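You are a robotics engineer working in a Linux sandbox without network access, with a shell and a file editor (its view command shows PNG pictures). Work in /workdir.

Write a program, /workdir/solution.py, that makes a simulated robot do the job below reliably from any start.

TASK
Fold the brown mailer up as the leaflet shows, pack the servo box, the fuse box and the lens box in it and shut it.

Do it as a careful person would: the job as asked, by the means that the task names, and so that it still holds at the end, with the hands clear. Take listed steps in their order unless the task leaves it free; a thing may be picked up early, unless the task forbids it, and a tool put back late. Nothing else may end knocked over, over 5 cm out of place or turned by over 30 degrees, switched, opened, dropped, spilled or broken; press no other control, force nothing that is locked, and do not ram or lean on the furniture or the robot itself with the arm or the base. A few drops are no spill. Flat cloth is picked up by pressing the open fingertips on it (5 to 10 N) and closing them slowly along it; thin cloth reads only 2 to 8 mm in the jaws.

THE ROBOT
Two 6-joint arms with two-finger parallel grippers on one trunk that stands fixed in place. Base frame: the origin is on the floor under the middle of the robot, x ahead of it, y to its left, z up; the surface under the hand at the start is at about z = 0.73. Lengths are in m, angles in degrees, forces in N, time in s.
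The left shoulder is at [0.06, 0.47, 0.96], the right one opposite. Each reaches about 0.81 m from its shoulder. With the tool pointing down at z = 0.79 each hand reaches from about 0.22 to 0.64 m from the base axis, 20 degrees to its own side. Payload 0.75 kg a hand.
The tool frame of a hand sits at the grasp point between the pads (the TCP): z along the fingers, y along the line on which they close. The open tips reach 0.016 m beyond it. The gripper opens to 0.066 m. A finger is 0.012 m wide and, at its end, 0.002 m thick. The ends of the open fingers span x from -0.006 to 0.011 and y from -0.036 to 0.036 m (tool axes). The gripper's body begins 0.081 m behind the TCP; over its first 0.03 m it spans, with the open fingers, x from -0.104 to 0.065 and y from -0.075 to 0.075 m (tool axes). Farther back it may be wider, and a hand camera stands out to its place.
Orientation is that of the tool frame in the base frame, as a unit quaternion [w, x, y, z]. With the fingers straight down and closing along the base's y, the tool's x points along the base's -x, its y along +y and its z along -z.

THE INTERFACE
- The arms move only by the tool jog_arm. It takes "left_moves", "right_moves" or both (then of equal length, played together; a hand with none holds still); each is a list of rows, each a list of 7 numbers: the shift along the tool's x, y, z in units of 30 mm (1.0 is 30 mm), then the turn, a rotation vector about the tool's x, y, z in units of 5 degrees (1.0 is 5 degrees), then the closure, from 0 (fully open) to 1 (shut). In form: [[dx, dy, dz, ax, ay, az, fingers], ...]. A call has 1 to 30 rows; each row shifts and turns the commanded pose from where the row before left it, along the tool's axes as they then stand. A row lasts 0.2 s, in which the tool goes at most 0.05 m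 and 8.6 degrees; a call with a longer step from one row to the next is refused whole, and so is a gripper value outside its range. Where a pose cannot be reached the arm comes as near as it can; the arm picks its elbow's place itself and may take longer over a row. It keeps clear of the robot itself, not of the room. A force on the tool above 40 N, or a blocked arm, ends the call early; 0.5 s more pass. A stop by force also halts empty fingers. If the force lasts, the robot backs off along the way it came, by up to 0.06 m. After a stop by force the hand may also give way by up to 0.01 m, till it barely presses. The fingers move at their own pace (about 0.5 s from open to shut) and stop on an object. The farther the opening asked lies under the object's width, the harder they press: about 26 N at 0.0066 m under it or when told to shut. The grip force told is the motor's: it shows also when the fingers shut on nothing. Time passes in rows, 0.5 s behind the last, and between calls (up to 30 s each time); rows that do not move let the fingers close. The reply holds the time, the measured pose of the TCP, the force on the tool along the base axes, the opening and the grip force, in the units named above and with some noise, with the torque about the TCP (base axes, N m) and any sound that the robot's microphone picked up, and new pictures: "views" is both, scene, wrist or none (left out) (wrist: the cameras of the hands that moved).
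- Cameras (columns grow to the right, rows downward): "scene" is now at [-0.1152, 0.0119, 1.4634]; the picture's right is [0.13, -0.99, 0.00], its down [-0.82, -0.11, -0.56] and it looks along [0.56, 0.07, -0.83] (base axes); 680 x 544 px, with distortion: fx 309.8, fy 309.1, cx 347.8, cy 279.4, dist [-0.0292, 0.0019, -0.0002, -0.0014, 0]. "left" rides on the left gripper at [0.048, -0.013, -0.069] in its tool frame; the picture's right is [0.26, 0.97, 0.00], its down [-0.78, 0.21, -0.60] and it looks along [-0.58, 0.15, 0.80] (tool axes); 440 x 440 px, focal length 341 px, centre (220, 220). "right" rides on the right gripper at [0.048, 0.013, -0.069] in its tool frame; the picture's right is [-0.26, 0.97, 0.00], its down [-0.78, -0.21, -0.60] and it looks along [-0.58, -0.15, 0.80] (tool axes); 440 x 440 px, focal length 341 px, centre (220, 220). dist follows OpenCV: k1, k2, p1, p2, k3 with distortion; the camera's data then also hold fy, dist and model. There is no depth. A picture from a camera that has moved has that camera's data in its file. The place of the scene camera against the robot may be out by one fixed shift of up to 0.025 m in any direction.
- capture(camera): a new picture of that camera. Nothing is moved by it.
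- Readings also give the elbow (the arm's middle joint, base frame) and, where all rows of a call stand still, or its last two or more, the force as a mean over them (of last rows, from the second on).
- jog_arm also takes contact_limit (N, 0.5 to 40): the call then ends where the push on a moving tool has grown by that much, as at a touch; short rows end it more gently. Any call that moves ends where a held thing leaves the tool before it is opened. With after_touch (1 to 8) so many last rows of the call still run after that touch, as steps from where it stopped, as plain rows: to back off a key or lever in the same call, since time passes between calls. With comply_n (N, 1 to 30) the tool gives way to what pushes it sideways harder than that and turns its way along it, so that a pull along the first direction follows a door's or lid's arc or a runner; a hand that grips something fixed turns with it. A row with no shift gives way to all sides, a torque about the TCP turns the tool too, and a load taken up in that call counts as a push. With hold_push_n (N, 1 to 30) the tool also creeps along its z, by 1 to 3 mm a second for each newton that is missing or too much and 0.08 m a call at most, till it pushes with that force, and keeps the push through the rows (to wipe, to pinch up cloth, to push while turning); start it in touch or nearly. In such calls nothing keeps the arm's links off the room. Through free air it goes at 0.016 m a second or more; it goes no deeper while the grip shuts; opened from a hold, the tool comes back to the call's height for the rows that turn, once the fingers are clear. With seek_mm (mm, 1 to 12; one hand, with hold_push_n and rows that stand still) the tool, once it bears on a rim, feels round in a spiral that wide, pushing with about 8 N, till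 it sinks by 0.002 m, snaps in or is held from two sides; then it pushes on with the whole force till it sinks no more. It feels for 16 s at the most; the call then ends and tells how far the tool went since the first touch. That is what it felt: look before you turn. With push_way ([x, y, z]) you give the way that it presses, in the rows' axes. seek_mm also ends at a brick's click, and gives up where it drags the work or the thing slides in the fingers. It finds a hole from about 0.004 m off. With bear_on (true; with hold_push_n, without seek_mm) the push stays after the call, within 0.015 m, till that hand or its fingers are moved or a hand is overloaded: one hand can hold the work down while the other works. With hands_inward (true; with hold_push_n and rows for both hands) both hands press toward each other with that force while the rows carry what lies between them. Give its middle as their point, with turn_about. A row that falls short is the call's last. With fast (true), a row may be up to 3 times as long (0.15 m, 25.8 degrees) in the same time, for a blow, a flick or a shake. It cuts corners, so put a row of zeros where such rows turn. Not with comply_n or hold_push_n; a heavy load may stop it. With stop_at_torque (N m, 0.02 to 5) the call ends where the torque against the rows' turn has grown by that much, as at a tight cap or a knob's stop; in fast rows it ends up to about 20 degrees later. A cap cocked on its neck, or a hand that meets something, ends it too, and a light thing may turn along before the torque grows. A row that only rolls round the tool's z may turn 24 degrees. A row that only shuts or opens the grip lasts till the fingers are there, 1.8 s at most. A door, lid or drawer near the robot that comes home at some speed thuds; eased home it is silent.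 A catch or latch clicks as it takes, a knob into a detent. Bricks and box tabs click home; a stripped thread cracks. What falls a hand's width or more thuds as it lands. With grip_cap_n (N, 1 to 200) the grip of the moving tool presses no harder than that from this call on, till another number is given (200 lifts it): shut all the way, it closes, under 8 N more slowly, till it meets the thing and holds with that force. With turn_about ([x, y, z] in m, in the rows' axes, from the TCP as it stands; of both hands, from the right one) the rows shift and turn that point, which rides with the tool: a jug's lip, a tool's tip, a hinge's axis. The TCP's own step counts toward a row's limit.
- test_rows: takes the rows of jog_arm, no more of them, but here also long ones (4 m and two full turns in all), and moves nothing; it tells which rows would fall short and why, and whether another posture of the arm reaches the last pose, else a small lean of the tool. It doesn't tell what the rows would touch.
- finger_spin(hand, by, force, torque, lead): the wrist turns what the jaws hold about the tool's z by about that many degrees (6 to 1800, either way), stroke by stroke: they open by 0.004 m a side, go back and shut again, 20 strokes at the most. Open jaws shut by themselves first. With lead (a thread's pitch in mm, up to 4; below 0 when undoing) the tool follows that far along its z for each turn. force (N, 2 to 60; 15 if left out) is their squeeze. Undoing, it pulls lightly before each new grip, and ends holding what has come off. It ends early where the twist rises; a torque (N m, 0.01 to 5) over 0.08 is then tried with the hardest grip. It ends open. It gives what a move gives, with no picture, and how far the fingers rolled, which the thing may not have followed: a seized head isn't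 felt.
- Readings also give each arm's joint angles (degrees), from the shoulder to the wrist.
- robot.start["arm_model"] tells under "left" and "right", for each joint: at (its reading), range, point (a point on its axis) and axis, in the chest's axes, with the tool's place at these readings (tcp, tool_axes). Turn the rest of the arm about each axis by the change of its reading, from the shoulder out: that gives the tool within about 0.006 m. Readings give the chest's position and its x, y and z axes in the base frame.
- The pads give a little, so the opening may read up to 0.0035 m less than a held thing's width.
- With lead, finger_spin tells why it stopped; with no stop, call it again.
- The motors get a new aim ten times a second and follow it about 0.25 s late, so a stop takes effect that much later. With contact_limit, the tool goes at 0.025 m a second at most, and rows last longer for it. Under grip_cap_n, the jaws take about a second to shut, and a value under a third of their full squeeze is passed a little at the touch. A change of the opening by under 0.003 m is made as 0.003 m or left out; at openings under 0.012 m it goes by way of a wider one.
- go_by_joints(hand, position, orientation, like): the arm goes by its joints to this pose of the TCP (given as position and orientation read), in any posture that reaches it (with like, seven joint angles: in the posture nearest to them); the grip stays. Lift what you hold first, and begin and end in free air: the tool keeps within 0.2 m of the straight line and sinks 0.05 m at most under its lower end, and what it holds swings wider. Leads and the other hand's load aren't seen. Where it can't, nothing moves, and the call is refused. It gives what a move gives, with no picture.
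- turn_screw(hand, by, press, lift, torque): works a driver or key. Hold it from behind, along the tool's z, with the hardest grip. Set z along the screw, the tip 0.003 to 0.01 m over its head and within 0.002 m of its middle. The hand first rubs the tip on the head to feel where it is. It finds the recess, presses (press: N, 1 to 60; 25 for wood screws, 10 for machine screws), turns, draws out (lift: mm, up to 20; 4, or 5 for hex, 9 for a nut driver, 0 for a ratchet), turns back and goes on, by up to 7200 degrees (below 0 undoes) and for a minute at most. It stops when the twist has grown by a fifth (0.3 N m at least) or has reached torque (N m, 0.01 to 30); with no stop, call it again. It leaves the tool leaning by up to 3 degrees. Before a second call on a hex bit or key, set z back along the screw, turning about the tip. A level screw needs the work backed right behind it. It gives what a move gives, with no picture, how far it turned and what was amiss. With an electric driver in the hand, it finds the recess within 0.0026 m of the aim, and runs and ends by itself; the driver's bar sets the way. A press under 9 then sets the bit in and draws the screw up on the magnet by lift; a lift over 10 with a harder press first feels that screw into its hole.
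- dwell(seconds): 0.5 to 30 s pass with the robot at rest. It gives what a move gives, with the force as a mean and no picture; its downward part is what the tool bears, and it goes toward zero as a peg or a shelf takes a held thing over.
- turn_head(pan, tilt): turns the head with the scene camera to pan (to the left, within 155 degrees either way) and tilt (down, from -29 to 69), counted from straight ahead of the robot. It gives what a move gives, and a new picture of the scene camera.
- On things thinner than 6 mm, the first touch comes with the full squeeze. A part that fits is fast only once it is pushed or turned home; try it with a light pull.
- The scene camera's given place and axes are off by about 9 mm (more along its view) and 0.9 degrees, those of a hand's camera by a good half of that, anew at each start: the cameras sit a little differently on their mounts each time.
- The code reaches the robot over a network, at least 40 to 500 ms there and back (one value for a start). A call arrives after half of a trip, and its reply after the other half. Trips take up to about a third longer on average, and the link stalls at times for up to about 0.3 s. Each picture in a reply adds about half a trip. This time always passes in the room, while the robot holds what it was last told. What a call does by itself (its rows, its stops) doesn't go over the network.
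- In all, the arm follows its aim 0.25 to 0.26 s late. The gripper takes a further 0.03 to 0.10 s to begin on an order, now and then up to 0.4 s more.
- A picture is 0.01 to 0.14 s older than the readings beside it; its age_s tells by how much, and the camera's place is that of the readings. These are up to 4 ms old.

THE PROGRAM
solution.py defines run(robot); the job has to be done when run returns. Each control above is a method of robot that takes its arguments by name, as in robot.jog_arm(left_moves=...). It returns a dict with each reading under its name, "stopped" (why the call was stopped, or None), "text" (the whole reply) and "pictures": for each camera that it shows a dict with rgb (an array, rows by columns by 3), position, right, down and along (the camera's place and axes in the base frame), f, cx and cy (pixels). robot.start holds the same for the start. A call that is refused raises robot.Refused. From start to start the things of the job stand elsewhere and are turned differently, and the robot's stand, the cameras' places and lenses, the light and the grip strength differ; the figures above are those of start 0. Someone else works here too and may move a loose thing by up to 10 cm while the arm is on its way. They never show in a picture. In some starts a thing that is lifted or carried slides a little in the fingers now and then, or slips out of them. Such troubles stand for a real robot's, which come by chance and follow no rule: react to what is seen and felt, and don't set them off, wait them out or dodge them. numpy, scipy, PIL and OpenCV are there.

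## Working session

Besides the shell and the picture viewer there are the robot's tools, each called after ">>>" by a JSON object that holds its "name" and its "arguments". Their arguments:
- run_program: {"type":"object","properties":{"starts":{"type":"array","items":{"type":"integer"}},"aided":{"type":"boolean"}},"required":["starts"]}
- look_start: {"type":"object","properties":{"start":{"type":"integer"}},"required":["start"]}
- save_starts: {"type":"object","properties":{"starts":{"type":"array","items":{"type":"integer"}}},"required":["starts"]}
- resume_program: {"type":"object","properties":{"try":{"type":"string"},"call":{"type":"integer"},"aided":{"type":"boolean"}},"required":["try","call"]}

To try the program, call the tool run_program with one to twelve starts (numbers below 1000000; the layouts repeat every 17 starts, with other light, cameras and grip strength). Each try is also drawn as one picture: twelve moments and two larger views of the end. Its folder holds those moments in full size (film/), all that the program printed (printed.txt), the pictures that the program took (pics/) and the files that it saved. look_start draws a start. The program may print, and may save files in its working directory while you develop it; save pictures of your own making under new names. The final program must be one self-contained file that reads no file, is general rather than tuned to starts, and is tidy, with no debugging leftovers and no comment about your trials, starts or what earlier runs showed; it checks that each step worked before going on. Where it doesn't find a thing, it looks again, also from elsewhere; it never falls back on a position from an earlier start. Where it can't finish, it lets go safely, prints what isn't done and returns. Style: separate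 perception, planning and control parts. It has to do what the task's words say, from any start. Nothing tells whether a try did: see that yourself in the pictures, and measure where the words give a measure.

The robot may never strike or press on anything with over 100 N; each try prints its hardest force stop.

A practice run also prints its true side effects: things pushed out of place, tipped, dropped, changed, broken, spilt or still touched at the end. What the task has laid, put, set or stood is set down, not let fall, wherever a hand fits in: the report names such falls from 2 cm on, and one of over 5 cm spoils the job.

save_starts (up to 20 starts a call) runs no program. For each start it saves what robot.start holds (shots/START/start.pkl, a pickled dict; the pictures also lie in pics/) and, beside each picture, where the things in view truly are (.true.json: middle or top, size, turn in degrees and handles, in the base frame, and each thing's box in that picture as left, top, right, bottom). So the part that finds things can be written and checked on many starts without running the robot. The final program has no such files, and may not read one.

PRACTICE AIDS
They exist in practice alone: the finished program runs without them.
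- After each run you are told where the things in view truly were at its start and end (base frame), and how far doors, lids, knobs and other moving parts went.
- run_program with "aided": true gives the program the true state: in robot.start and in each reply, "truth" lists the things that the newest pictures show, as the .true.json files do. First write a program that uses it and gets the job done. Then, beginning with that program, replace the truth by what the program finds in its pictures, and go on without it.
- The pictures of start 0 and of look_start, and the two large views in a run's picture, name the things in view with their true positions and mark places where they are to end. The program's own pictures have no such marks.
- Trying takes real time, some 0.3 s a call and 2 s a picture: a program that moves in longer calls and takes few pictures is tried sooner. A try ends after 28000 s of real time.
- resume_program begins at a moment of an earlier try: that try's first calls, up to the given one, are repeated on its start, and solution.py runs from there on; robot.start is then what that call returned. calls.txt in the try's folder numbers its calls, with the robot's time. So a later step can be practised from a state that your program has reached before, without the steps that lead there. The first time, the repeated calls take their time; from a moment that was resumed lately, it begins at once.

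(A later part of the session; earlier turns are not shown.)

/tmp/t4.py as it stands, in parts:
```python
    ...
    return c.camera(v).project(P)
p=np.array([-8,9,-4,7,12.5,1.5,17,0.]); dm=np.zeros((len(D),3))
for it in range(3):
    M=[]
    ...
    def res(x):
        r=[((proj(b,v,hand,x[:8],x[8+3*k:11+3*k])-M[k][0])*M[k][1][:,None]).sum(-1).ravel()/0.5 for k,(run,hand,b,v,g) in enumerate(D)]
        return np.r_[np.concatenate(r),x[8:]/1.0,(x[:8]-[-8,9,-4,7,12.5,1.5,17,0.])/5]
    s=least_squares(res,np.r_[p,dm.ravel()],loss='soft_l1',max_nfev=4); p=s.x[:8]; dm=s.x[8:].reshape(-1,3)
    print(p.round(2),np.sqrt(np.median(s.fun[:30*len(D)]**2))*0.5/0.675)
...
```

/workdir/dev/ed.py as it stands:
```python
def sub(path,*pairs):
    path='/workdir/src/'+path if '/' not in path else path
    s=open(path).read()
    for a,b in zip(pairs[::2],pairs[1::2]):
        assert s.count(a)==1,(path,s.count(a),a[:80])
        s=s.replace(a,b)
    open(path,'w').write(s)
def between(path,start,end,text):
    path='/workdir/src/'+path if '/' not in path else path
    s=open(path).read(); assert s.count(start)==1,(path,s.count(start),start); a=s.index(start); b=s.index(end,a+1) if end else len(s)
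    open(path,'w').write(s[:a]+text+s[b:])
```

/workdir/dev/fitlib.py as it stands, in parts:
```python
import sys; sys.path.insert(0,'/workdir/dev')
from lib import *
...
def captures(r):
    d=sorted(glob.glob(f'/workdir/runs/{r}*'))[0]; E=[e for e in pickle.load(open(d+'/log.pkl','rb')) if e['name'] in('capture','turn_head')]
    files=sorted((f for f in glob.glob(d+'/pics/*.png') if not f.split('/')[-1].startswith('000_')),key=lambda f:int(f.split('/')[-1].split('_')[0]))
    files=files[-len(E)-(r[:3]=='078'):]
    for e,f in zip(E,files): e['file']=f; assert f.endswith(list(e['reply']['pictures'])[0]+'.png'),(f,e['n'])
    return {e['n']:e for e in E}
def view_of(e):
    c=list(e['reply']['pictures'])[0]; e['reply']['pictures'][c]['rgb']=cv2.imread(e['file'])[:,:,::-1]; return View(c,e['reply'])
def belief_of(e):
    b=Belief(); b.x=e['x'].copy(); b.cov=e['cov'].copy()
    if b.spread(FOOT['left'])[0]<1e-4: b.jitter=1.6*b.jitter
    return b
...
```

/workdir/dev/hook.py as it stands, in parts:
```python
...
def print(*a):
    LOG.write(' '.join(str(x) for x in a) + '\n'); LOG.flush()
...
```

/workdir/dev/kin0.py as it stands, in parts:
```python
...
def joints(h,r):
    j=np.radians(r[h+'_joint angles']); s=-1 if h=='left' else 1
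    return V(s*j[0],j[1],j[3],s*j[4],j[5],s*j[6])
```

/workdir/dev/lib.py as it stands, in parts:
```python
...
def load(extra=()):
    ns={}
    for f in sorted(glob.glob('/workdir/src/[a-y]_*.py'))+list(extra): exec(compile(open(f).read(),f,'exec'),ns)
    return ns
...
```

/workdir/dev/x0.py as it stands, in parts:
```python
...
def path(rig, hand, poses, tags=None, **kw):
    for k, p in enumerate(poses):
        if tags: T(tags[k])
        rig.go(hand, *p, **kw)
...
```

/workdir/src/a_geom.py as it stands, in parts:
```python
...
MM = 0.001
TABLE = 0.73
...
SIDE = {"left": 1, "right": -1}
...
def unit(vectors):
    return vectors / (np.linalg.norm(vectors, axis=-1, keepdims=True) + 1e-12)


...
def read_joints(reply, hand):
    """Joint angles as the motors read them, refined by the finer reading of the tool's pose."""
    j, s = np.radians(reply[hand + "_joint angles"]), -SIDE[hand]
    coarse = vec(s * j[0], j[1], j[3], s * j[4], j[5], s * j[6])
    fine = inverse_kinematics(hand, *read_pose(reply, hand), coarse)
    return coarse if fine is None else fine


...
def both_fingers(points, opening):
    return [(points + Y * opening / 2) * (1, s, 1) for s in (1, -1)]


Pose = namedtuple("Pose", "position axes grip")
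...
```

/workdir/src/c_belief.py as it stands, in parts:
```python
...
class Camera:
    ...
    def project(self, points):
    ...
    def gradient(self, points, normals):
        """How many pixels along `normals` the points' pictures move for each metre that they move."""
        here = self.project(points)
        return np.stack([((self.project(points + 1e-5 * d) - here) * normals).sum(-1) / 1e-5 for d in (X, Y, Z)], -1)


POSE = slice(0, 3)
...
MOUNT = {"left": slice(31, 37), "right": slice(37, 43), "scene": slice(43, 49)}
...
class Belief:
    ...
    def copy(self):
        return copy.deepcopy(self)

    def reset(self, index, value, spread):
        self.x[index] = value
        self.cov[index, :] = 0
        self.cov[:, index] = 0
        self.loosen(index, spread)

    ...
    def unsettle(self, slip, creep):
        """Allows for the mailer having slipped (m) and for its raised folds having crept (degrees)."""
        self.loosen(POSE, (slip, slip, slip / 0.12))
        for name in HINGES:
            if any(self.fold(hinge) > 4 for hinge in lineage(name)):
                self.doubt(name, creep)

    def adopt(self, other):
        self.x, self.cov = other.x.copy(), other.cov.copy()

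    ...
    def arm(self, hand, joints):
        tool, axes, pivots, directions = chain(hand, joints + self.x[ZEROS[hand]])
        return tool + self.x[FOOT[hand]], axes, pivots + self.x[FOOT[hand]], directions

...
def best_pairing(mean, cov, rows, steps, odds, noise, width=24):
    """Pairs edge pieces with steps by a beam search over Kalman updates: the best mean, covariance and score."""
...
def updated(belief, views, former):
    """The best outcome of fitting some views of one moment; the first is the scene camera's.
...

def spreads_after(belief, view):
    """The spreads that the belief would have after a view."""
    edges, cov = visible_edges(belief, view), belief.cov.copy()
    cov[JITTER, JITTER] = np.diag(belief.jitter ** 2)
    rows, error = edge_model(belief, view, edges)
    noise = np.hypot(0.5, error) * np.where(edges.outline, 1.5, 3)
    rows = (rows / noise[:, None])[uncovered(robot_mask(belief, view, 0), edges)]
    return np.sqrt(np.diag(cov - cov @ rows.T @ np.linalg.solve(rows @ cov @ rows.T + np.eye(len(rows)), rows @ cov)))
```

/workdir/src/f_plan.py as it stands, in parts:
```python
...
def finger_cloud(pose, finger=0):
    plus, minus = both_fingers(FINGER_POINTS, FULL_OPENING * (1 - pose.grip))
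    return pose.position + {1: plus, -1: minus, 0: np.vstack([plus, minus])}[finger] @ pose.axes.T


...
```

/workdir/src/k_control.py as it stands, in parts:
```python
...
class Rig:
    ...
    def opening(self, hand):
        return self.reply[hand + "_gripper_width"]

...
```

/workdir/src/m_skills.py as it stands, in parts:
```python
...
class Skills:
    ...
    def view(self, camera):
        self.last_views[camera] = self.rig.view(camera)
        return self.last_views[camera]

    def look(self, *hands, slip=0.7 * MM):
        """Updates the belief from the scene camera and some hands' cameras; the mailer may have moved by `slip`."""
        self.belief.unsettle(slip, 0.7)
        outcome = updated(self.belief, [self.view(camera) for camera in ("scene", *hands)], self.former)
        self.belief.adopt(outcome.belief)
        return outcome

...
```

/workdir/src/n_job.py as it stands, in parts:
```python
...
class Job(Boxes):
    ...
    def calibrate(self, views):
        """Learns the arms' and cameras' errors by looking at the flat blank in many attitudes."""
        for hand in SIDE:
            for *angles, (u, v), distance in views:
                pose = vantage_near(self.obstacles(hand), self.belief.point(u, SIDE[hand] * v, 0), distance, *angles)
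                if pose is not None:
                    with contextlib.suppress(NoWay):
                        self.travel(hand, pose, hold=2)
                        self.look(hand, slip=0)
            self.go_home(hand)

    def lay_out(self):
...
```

View /tmp/m.png

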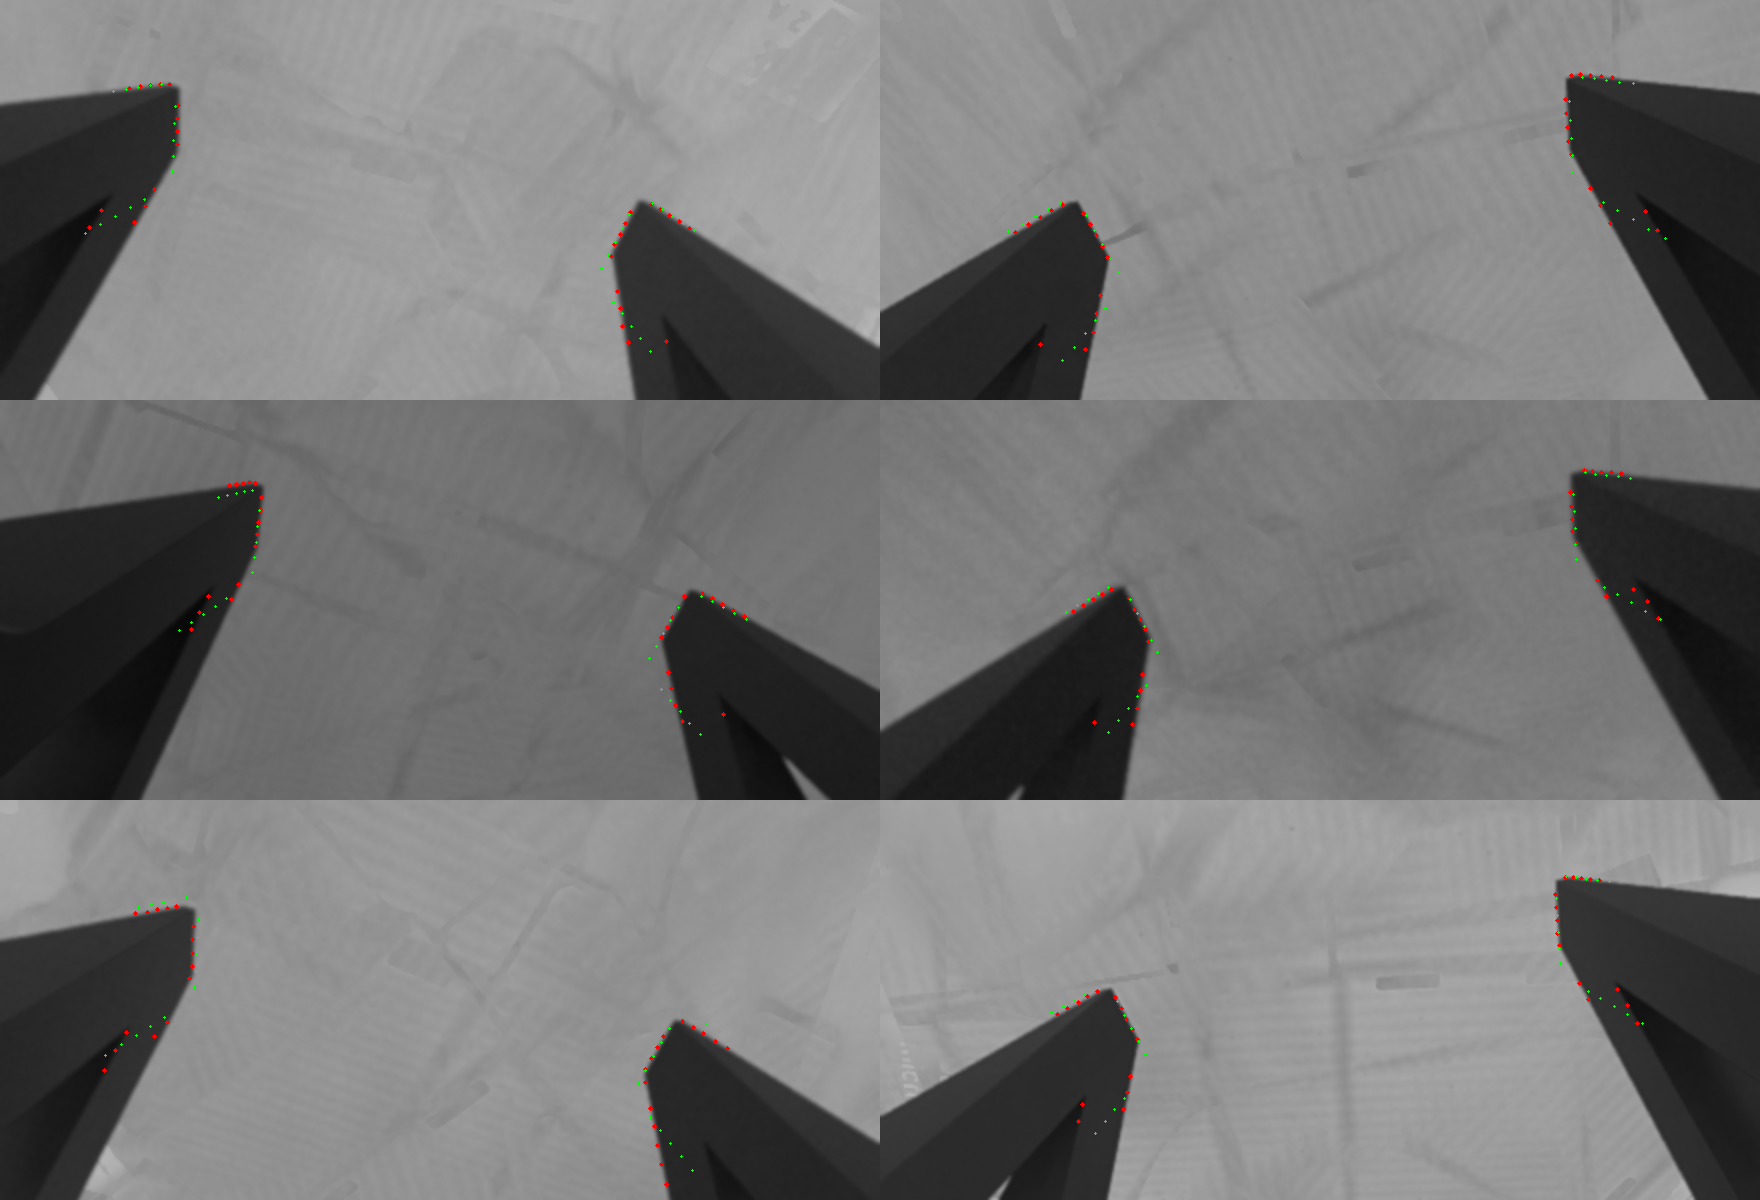

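```bash
cd /workdir; python3 - <<'E'
s=open('/tmp/t4.py').read()
s=s.replace("s=least_squares(res,np.r_[p,dm.ravel()],loss='soft_l1',max_nfev=4); p=s.x[:8]; dm=s.x[8:].reshape(-1,3)",
"""x=np.r_[p,dm.ravel()]; r=res(x); J=np.stack([(res(x+1e-3*e)-r)/1e-3 for e in np.eye(len(x))],1); w=1/np.sqrt(1+(r/(8 if it==0 else 2))**2); w[30*len(D):]=1
    print(r[:30].round(0))
    x=x-np.linalg.lstsq(J*w[:,None],r*w,rcond=None)[0]; p=x[:8]; dm=x[8:].reshape(-1,3)
    class s: fun=res(x)""")
open('/tmp/t4.py','w').write(s)
E
python3 /tmp/t4.py
```

```text
[  9.  14. -21. -14.  -8.   3.   1.   1.   1.   1. -14. -14. -15. -15. -15.   2.   9. -21. -13.  -5.  10.   8.   7.   8.   8. -19. -21. -21. -22. -22.]
[-3.86  5.51 -6.39  9.24 12.47  5.7  15.99  0.2 ] 1.2190096948820623
[ 13. -21. -16.  -8.  -0.   7.  -1.  -1.  -1.  -1.   0.  -1.  -1.  -2.  -2.   7. -22. -18. -11.  -3.   8.   1.   0.   1.   1.  -3.  -4.  -4.  -5.  -6.]
[-3.97  5.65 -6.6   9.26 11.1  10.69 15.88  0.19] 0.907179981711955
[ 14. -21. -15.  -7.   1.   9.   0.  -0.  -0.  -0.  -0.  -0.  -0.  -1.  -1.   6. -19. -20. -12.  -4.   7.   0.  -0.  -0.   0.  -2.  -2.  -2.  -2.  -2.]
[-3.91  5.81 -6.62  9.49 11.03 11.45 15.5   0.04] 0.7747757906666033
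078_start0 left [-0.5  0.6  0. ] [ 5.1  5.  -1.3]
078_start0 right [-0.6 -0.8  0.6] [ 1.2 -0.4  3. ]
078_start4 left [ 1.  -0.1 -0.1] [ 4.  -6.3 -6.6]
078_start4 right [-0.1  0.4 -0.4] [ 4.5 -3.1 -4.4]
078_start7 left [ 0.8  0.3 -0.6] [ 0.5 -5.6  0.9]
078_start7 right [-0.5  0.7 -0.6] [-1.4 -1.   9.1]
079_start0 left [-0.8  0.1  1. ] [ 5.7  5.4 -2.3]
079_start0 right [-0.2 -0.2 -0.1] [ 0.6 -1.2  3.8]
079_start4 left [ 0.9 -0.2 -0.2] [ 3.7 -6.2 -6.5]
079_start4 right [-0.5  0.1 -0.1] [ 4.5 -3.1 -4.7]
079_start7 left [0.7 0.3 0.3] [ 0.7 -5.6 -0.3]
079_start7 right [-0.4  0.3  0.3] [-1.6 -0.9  8.1]
079_start8 left [-0.6 -1.1  0.1] [4.7 0.2 5. ]
079_start8 right [ 0.6 -0.2 -0.4] [ 3.1 -0.4 -4.6]
```

```bash
cd /workdir; sed -i 's/\[-8,9,-4,7,12.5,1.5,17,0.\]/[12,9,7.5,-4,-9,1.5,17,0.]/g; s/    print(r\[:30\].round(0))//; s/range(3):/range(5):/' /tmp/t4.py; python3 /tmp/t4.py
```

```text
[11.09 11.97  9.05 -1.04 -7.17  1.81 15.53  0.06] 0.26957484378312657
[11.22 11.34  9.07 -0.98 -6.85  1.73 15.44 -0.01] 0.2734604014932074
[11.22 11.26  9.07 -0.99 -6.87  1.73 15.48  0.  ] 0.2633419266437484
[11.21 11.25  9.07 -1.   -6.88  1.73 15.5   0.  ] 0.26842417424303633
[11.21 11.24  9.07 -1.   -6.88  1.73 15.5   0.01] 0.2706393588024167
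078_start0 left [-0.5  0.6  0.1] [ 5.1  5.  -1.3]
078_start0 right [-0.7 -0.9  0.6] [ 1.2 -0.4  3. ]
078_start4 left [ 1.  -0.  -0.1] [ 4.  -6.3 -6.6]
078_start4 right [-0.3  0.4 -0.5] [ 4.5 -3.1 -4.4]
078_start7 left [ 0.9  0.3 -0.5] [ 0.5 -5.6  0.9]
078_start7 right [-0.4  0.7 -0.5] [-1.4 -1.   9.1]
079_start0 left [-0.8  0.1  1.1] [ 5.7  5.4 -2.3]
079_start0 right [-0.3 -0.3 -0.2] [ 0.6 -1.2  3.8]
079_start4 left [ 0.9 -0.2 -0.2] [ 3.7 -6.2 -6.5]
079_start4 right [-0.6  0.1 -0.2] [ 4.5 -3.1 -4.7]
079_start7 left [0.8 0.4 0.3] [ 0.7 -5.6 -0.3]
079_start7 right [-0.3  0.3  0.4] [-1.6 -0.9  8.1]
079_start8 left [-0.6 -1.1  0.2] [4.7 0.2 5. ]
079_start8 right [ 0.8 -0.2 -0.4] [ 3.1 -0.4 -4.6]
```

```bash
cd /workdir; cat > /tmp/e.py <<'E'
import sys; sys.path.insert(0,'/workdir/dev')
from ed import *
sub('c_belief.py','''def spreads_after(''','''FINGER_EDGES = MM * np.array([np.linspace(a, b, 9)[2:-2] for a, b in (  # the outline of a fingertip as its camera sees it
    ((11.2, 11.25, 0), (9.07, 1.5, 15.5)), ((9.07, 0, 15.5), (-1, 0, 15.5)), ((-1, 0, 15.5), (-6.88, 1.73, 0)))])


def fit_fingers(belief, view):
    """The belief with a hand camera's mount fitted to where the black fingertips appear in its view."""
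    fit, mount, offsets = belief.copy(), MOUNT[view.name], np.arange(-24, 24.1, 0.5)
    for noise in (4, 2.5, 2.5):
        tool, axes = fit.arm(view.name, view.joints[view.name])[:2]
        points, camera = tool + np.vstack(both_fingers(FINGER_EDGES, view.opening[view.name])) @ axes.T, fit.camera(view)
        pixels = camera.project(points)
        normals = unit((pixels[:, -1] - pixels[:, 0])[:, ::-1] * (-1, 1))
        inside = np.repeat(pixels[0::3, 0] + pixels[2::3, -1], 3, 0) / 2
        normals *= np.sign(((pixels[:, 2] - inside) * normals).sum(1))[:, None]
        line = pixels[:, :, None] + offsets[:, None] * normals[:, None, None]
        light = map_coordinates(view.smooth[..., 1], [line[..., 1], line[..., 0]], order=1).mean(1)
        rise = (light[:, 6:] - light[:, :-6]) * (light[:, :-6] < 70)
        peak = np.maximum(rise - 0.6 * rise.max(1, keepdims=True), 1e-9)
        gradients, rows = camera.gradient(points[:, 2], normals), np.zeros((6, len(fit.x)))
        rows[:, mount] = -np.hstack([gradients @ axes, np.cross(points[:, 2] - camera.position, gradients) @ axes])
        steps, odds = (peak @ offsets[3:-3] / peak.sum(1))[:, None], 300 * (rise.max(1, keepdims=True) > 25)
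        change, fit.cov, _ = best_pairing(belief.x - fit.x, belief.cov, rows, steps, odds, np.full(6, noise))
        fit.x = fit.x + change
    return fit


def spreads_after(''')
sub('n_job.py','''                        self.look(hand, slip=0)
''','''                        self.look(hand, slip=0)
                        self.belief.adopt(fit_fingers(self.belief, self.last_views[hand]))
''')
E
python3 /tmp/e.py; cat > dev/recal.py <<'E'
"""recal.py run: redo the calibration offline and list the fingertip heights at presses"""
import sys,os; sys.path.insert(0,'/workdir/dev')
from fitlib import *
def redo(run,fingers):
    C=captures(run); d=sorted(glob.glob(f'/workdir/runs/{run}*'))[0]; L=pickle.load(open(d+'/log.pkl','rb'))
    b=None; last=None; 
    for e in L:
        if e['n'] not in C: continue
        cam=list(e['reply']['pictures'])[0]
        if b is None:
            if 'calibrate' not in e['tag']: continue
            b=belief_of(C[e['n']])
        if 'calibrate' in e['tag']:
            if cam=='scene':
                if last is not None and e['n']-last>8: b.reset(POSE,e['x'][POSE]+shift,(5e-3,5e-3,.04))
                sc=view_of(C[e['n']]); continue
            v=view_of(C[e['n']]); b.unsettle(0,0.7); b.adopt(updated(b,[sc,v],{}).belief)
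            if fingers: b.adopt(fit_fingers(b,v))
            last=e['n']; nxt=next(x for x in L if x['n']>last); shift=b.x[POSE]-nxt['x'][POSE]
    out={h:[] for h in SIDE}
    for e,f in zip(L,L[1:]):
        if e['tag'].endswith('press') and not f['tag'].endswith('press') and 'lock' not in e['tag']:
            for h in e['arms']:
                r=e['reply']; pose=Pose(*b.arm(h,read_joints(r,h))[:2],1-r[h+'_gripper_width']/0.066)
                out[h].append(f"{e['tag'].split('/')[-3 if 'bear' in e['tag'] else -2][0]}{1000*(finger_cloud(pose)[:,2].min()-TABLE):.1f}")
    print(run,fingers,*(f"{h[0]}: {' '.join(v[:9])} m{(1000*b.x[MOUNT[h]][:3]).round(1)}" for h,v in out.items()))
for run in sys.argv[1:]:
    for f in (0,1): redo(run,f)
E
(python3 dev/recal.py 079_start0 079_start4 > /tmp/a.txt & python3 dev/recal.py 079_start7 079_start8 > /tmp/b.txt; wait); cat /tmp/a.txt /tmp/b.txt
```

```text
079_start0 0 l: t-1.1 t-1.2 n-3.5 n-3.3 n-3.3 n-3.3 t-1.2 n-3.4 n-3.5 m[ 5.8  5.2 -2.6] r: t0.2 t0.7 n-1.6 n-1.4 a0.1 t0.6 a-0.2 a-0.0 m[ 0.6 -1.2  4. ]
079_start0 1 l: t0.2 t0.2 n-2.1 n-1.9 n-1.8 n-1.9 t0.1 n-2.0 n-2.1 m[ 5.3  5.2 -1.3] r: t0.2 t0.8 n-1.5 n-1.4 a0.1 t0.6 a-0.2 a-0.0 m[ 0.4 -0.8  3.9]
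079_start4 0 l: t1.0 n-0.5 n-0.6 n0.3 n0.3 t1.3 n0.6 n0.7 t1.1 m[ 3.6 -6.1 -6.2] r: t1.0 n-1.2 n-1.0 a0.5 t0.9 a0.2 t0.5 m[ 4.5 -3.2 -4.5]
079_start4 1 l: t0.4 n-1.0 n-1.1 n-0.4 n-0.3 t0.7 n0.0 n0.1 t0.4 m[ 4.  -6.5 -6.8] r: t1.1 n-1.1 n-0.9 a0.5 t1.0 a0.2 t0.6 m[ 4.3 -2.9 -4.5]
079_start7 0 l: t0.1 t0.1 n-1.8 n-2.0 a0.3 t0.2 a-1.0 m[ 0.8 -5.5 -0.3] r: t-0.2 t0.4 n-1.0 n-1.2 n-0.6 n-0.5 t1.0 n0.2 n0.2 m[-1.7 -1.   8.4]
079_start7 1 l: t-0.0 t-0.0 n-1.8 n-2.0 a0.2 t0.0 a-1.3 m[ 1.1 -5.7 -0.3] r: t-0.2 t0.4 n-1.0 n-1.2 n-0.6 n-0.5 t1.0 n0.2 n0.2 m[-1.7 -0.9  8.4]
079_start8 0 l: t0.2 n-1.6 n-1.1 n-0.7 n-0.3 m[4.6 0.2 5.4] r: t2.6 n-0.9 n-0.5 m[ 3.1 -0.5 -4.6]
079_start8 1 l: t0.2 n-1.6 n-1.0 n-0.7 n-0.4 m[4.4 0.2 5.3] r: t2.1 n-1.4 n-1.0 m[ 3.2 -0.5 -5.1]
```

```bash
cd /workdir; cat dev/opt.py; cat src/d_table.py | head -90
```

```text
import sys; sys.path.insert(0,'/workdir/dev')
from lib import *
def qmargin(hand,pose,ys):
    m=1.0
    for y in ys:
        p=pose._replace(position=pose.position+Y*y); q=solve(hand,p)
        if q is None: return -0.05-0.2*(np.linalg.norm(p.position-0.2*p.axes[:,2]-SHOULDER[hand])-0.6)
        q=np.degrees(q); m=min(m,(q[2]-32)/1000,(q[4]-14)/1000,(160-abs(q[3]))/1000,(168-abs(q[5]))/1000,(120-q[4])/1000,(150-q[2])/1000)
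    return m
def search(f,lo,hi,n=250,seed=0,top=3):
    rng=np.random.default_rng(seed); lo,hi=np.array(lo,float),np.array(hi,float)
    P=[lo+(hi-lo)*rng.random(len(lo)) for _ in range(n)]; P=sorted([(f(p),tuple(p)) for p in P],reverse=True)[:top]; out=[]
    for s,p in P:
        p=np.array(p)
        for k in range(160):
            c=np.clip(p+(hi-lo)*rng.normal(size=len(lo))*0.12*0.985**k,lo,hi); t=f(c)
            if t>s: s,p=t,c
        out.append((s,p))
    return out
def anchor(b,states,ys,lo,hi,hand='left',**kw):
    """states: list of (folds, other pose)"""
    pre=[(b.frames(f),None if o is None else cKDTree(np.vstack([body_cloud(o),finger_cloud(o)[::6]]))) for f,o in states]
    names=[[n for n in PANELS if abs(fr[n][0][2,2]-1)>1e-3] for fr,_ in pre]
    def ev(p,detail=False):
        pose=at_tip(b.point(p[0],p[1],3),attitude(hand,*p[2:])); g={'q':qmargin(hand,pose,ys)}
        if g['q']<0 and not detail: return g['q']-0.01
        B=body_cloud(pose); A=np.vstack([B,finger_cloud(pose)[::5]])
        g['table']=B[:,2].min()-TABLE-0.003; g['plate']=np.hypot(np.maximum(B[:,0]-0.18,0),np.maximum(B[:,2]-0.83,0)).min()
        for (fr,tree),ns in zip(pre,names):
            for n in ns: g[n]=min(g.get(n,1),panel_gap(fr,n,A))
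            if tree is not None: g['hand']=min(g.get('hand',1),tree.query(A[::2],distance_upper_bound=0.05)[0].min()-0.005)
        if detail: return worst(g,4)
        v=np.array(list(g.values())); return -np.log(np.exp(-np.minimum(v,0.05)/0.003).sum())*0.003
    for s,p in search(ev,lo,hi,**kw): print('  ',np.round(p),ev(p,True))
def check(b,hand,states,ys,touch):
    for f,p in states:
        q=solve(hand,p); print('  ',{k:round(v) for k,v in f.items()},worst(gaps(b,p,f,touch)),'q',round(1000*qmargin(hand,p,ys)),None if q is None else np.degrees(q[2:]).round())
def swung(pose, pivot, axis, angle):
    R = rot(axis, angle); return Pose(pivot + R @ (pose.position - pivot), R @ pose.axes, pose.grip)
def hinge_axes(out, flip, roll, tilt):
    y = out * flip
    return rot(np.cross(out, Z), roll) @ rot(y, tilt) @ np.array([np.cross(y, -Z), y, -Z]).T
def show(b,hand,states,touch=(),other=None,ys=(-0.05,0.03),tipfree=0.0):
    for f,p in states:
        qs=[solve(hand,shifted(p,Y*y)) for y in ys]
        print('  ',' '.join(f"{''.join(w[0] for w in k.split())}={v:.0f}" for k,v in f.items()),'|',worst(gaps(b,p,f,touch,other,tipfree)),'|',*[None if q is None else np.degrees(q[2:]).round().astype(int) for q in qs])


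Bay = namedtuple("Bay", "right left far clearings")
Box = namedtuple("Box", "name place yaw")
BOX_SIZE = {"servo": vec(58, 36, 18) * MM, "fuse": vec(50, 34, 18) * MM, "lens": vec(44, 36, 18) * MM}
BOX_HEIGHT = 18 * MM


def survey_bay(belief, view):
    """The working place: from the table's right edge to the yellow line, and up to the leaflet's foot."""
    grid, camera = TableMap(3 * MM), belief.camera(view)
    seen = grid.sample(camera, 1 - robot_mask(belief, view), 0) > 0.99
    red, green, blue = np.moveaxis(np.log(grid.sample(camera, view.smooth, 0) + 4), 2, 0)
    plain = seen & ~(grid.sample(camera, card_mask(view), 0) > 0)
    near = (grid.xs < 0.56)[:, None]
    yellow = (plain & near & (green - blue > 0.5) & (red - green < 0.25)).sum(0) * (grid.ys > belief.x[1])
    steps = np.abs(np.roll(green, 2, 1) - np.roll(green, -2, 1)) * (plain & np.roll(plain, 3, 1) & np.roll(plain, -3, 1))
    edge = (np.minimum(steps, 0.3) * near).sum(0) * (grid.ys < belief.x[1] - 0.15) * (grid.ys > -0.48)
    if yellow.max() < 15 or edge.max() < 2:
        return None
    right, left = grid.ys[edge.argmax()], grid.ys[yellow > 0.7 * yellow.max()].min() + 5 * MM
    middle = (grid.ys > right + 0.08) & (grid.ys < left - 0.12)
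    rise = (np.roll(green, -3, 0) - green > 0.08) & plain & np.roll(plain, -3, 0)
    foot = np.flatnonzero((rise[:, middle].mean(1) > 0.4) & (grid.xs > 0.5))
    return Bay(right, left, grid.xs[foot[0]], []) if len(foot) else None


def key_colour(name, colours):
    """Where the colour that marks a box is: the servo's blue, the fuse label's red, the lens box's black."""
    red, green, blue = np.moveaxis(np.log(colours + 4), -1, 0)
    if name == "servo":
        return (blue - red > 0.55) & (blue > np.log(60))
    if name == "fuse":
        return (red - green > 0.14) & (red - green > 0.72 * (red - blue))
    return (green < np.log(0.5 * np.percentile(colours[..., 1], 75))) & (np.abs(red - blue) < 0.25)


def spot_boxes(belief, view, name, bay):
    """Places in and just beside the bay where a patch of the box's colour is."""
    grid, camera = TableMap(2 * MM, (0.15, bay.right - 0.01), (bay.far - 0.15, bay.left - bay.right + 0.11)), belief.camera(view)
    height = 0.8 * BOX_HEIGHT
    colours = grid.sample(camera, view.smooth, height)
    patches = key_colour(name, colours) & (grid.sample(camera, 1 - robot_mask(belief, view, 0), height) > 0.99)
    patches = cv2.morphologyEx(patches.astype(np.uint8), cv2.MORPH_CLOSE, np.ones((5, 5), np.uint8))
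    _, _, stats, centres = cv2.connectedComponentsWithStats(patches)
    smallest, largest = (12, 350) if name == "fuse" else (70, 1100)
    return [grid.places[0, 0] + grid.cell * centre[::-1] for (_, _, width, length, area), centre in zip(stats, centres)
            if smallest < area < largest and 4 < min(width, length) and max(width, length) < 48]


def fit_box(belief, view, name, near, base=0.0, reach=28):
    """The box whose top best matches a hand's view within `reach` mm of a place, or None; it stands at height `base`."""
    length, width = np.round(BOX_SIZE[name][:2] / MM).astype(int)
    half, camera = reach + 42, belief.camera(view)
    grid = TableMap(MM, near[:2] - half * MM, [(2 * half + 1.5) * MM] * 2)
    colours = grid.sample(camera, view.smooth, base + BOX_HEIGHT)
    seen = grid.sample(camera, 1 - robot_mask(belief, view, 0), base + BOX_HEIGHT) > 0.99
    key = key_colour(name, colours)
    white = ~key_colour("lens", colours) & (np.ptp(np.log(colours + 4), axis=2) < 0.2)
    layers = np.dstack([np.log(colours[..., ::2] + 8), seen, white if name == "fuse" else key]).astype(np.float32)
    inner = np.zeros((length + 1, width + 1), np.float32)
    inner[2:-2, 2:-2], inner[4:-4, 4:-4] = 1, 0
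    ends, flanks = np.zeros_like(inner), np.zeros_like(inner)
    ends[[0, -1], 2:-2], flanks[2:-2, [0, -1]] = 1, 1
    best = (0,)
    for yaw in np.arange(0, 180, 1.5):
        turned = cv2.warpAffine(layers, cv2.getRotationMatrix2D((half, half), -yaw, 1), seen.shape)
        score = 0
        for axis, sides in ((0, ends), (1, flanks)):
            step = np.abs(np.roll(turned, 1, axis) - np.roll(turned, -1, axis))[..., :2].max(2)
            strength = np.where(turned[..., 2] > 0.99, step / (step + 0.06), 0.3).astype(np.float32)
            score += cv2.matchTemplate(strength, sides / sides.sum(), cv2.TM_CCORR) / 3
        score += cv2.matchTemplate(turned[..., 3].copy(), inner / inner.sum(), cv2.TM_CCORR) / 3
        cell = np.unravel_index(score.argmax(), score.shape)
        best = max(best, (score[cell], yaw, cell[0] + length / 2 - half, cell[1] + width / 2 - half))
    score, yaw, along, across = best
    box = Box(name, vec(*near[:2], TABLE + base) + rot(Z, yaw) @ vec(along, across, 0) * MM, yaw)
    top = np.all(np.abs((grid.places - box.place[:2]) @ rot(Z, yaw)[:2, :2]) < BOX_SIZE[name][:2] / 2 - 2 * MM, 2)
    marked = key[top].mean()
    labelled = 0.05 < marked < 0.5 if name == "fuse" else 0.4 < marked < 0.95
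    return box if score > 0.74 and labelled and seen[top].mean() > 0.8 else None
```

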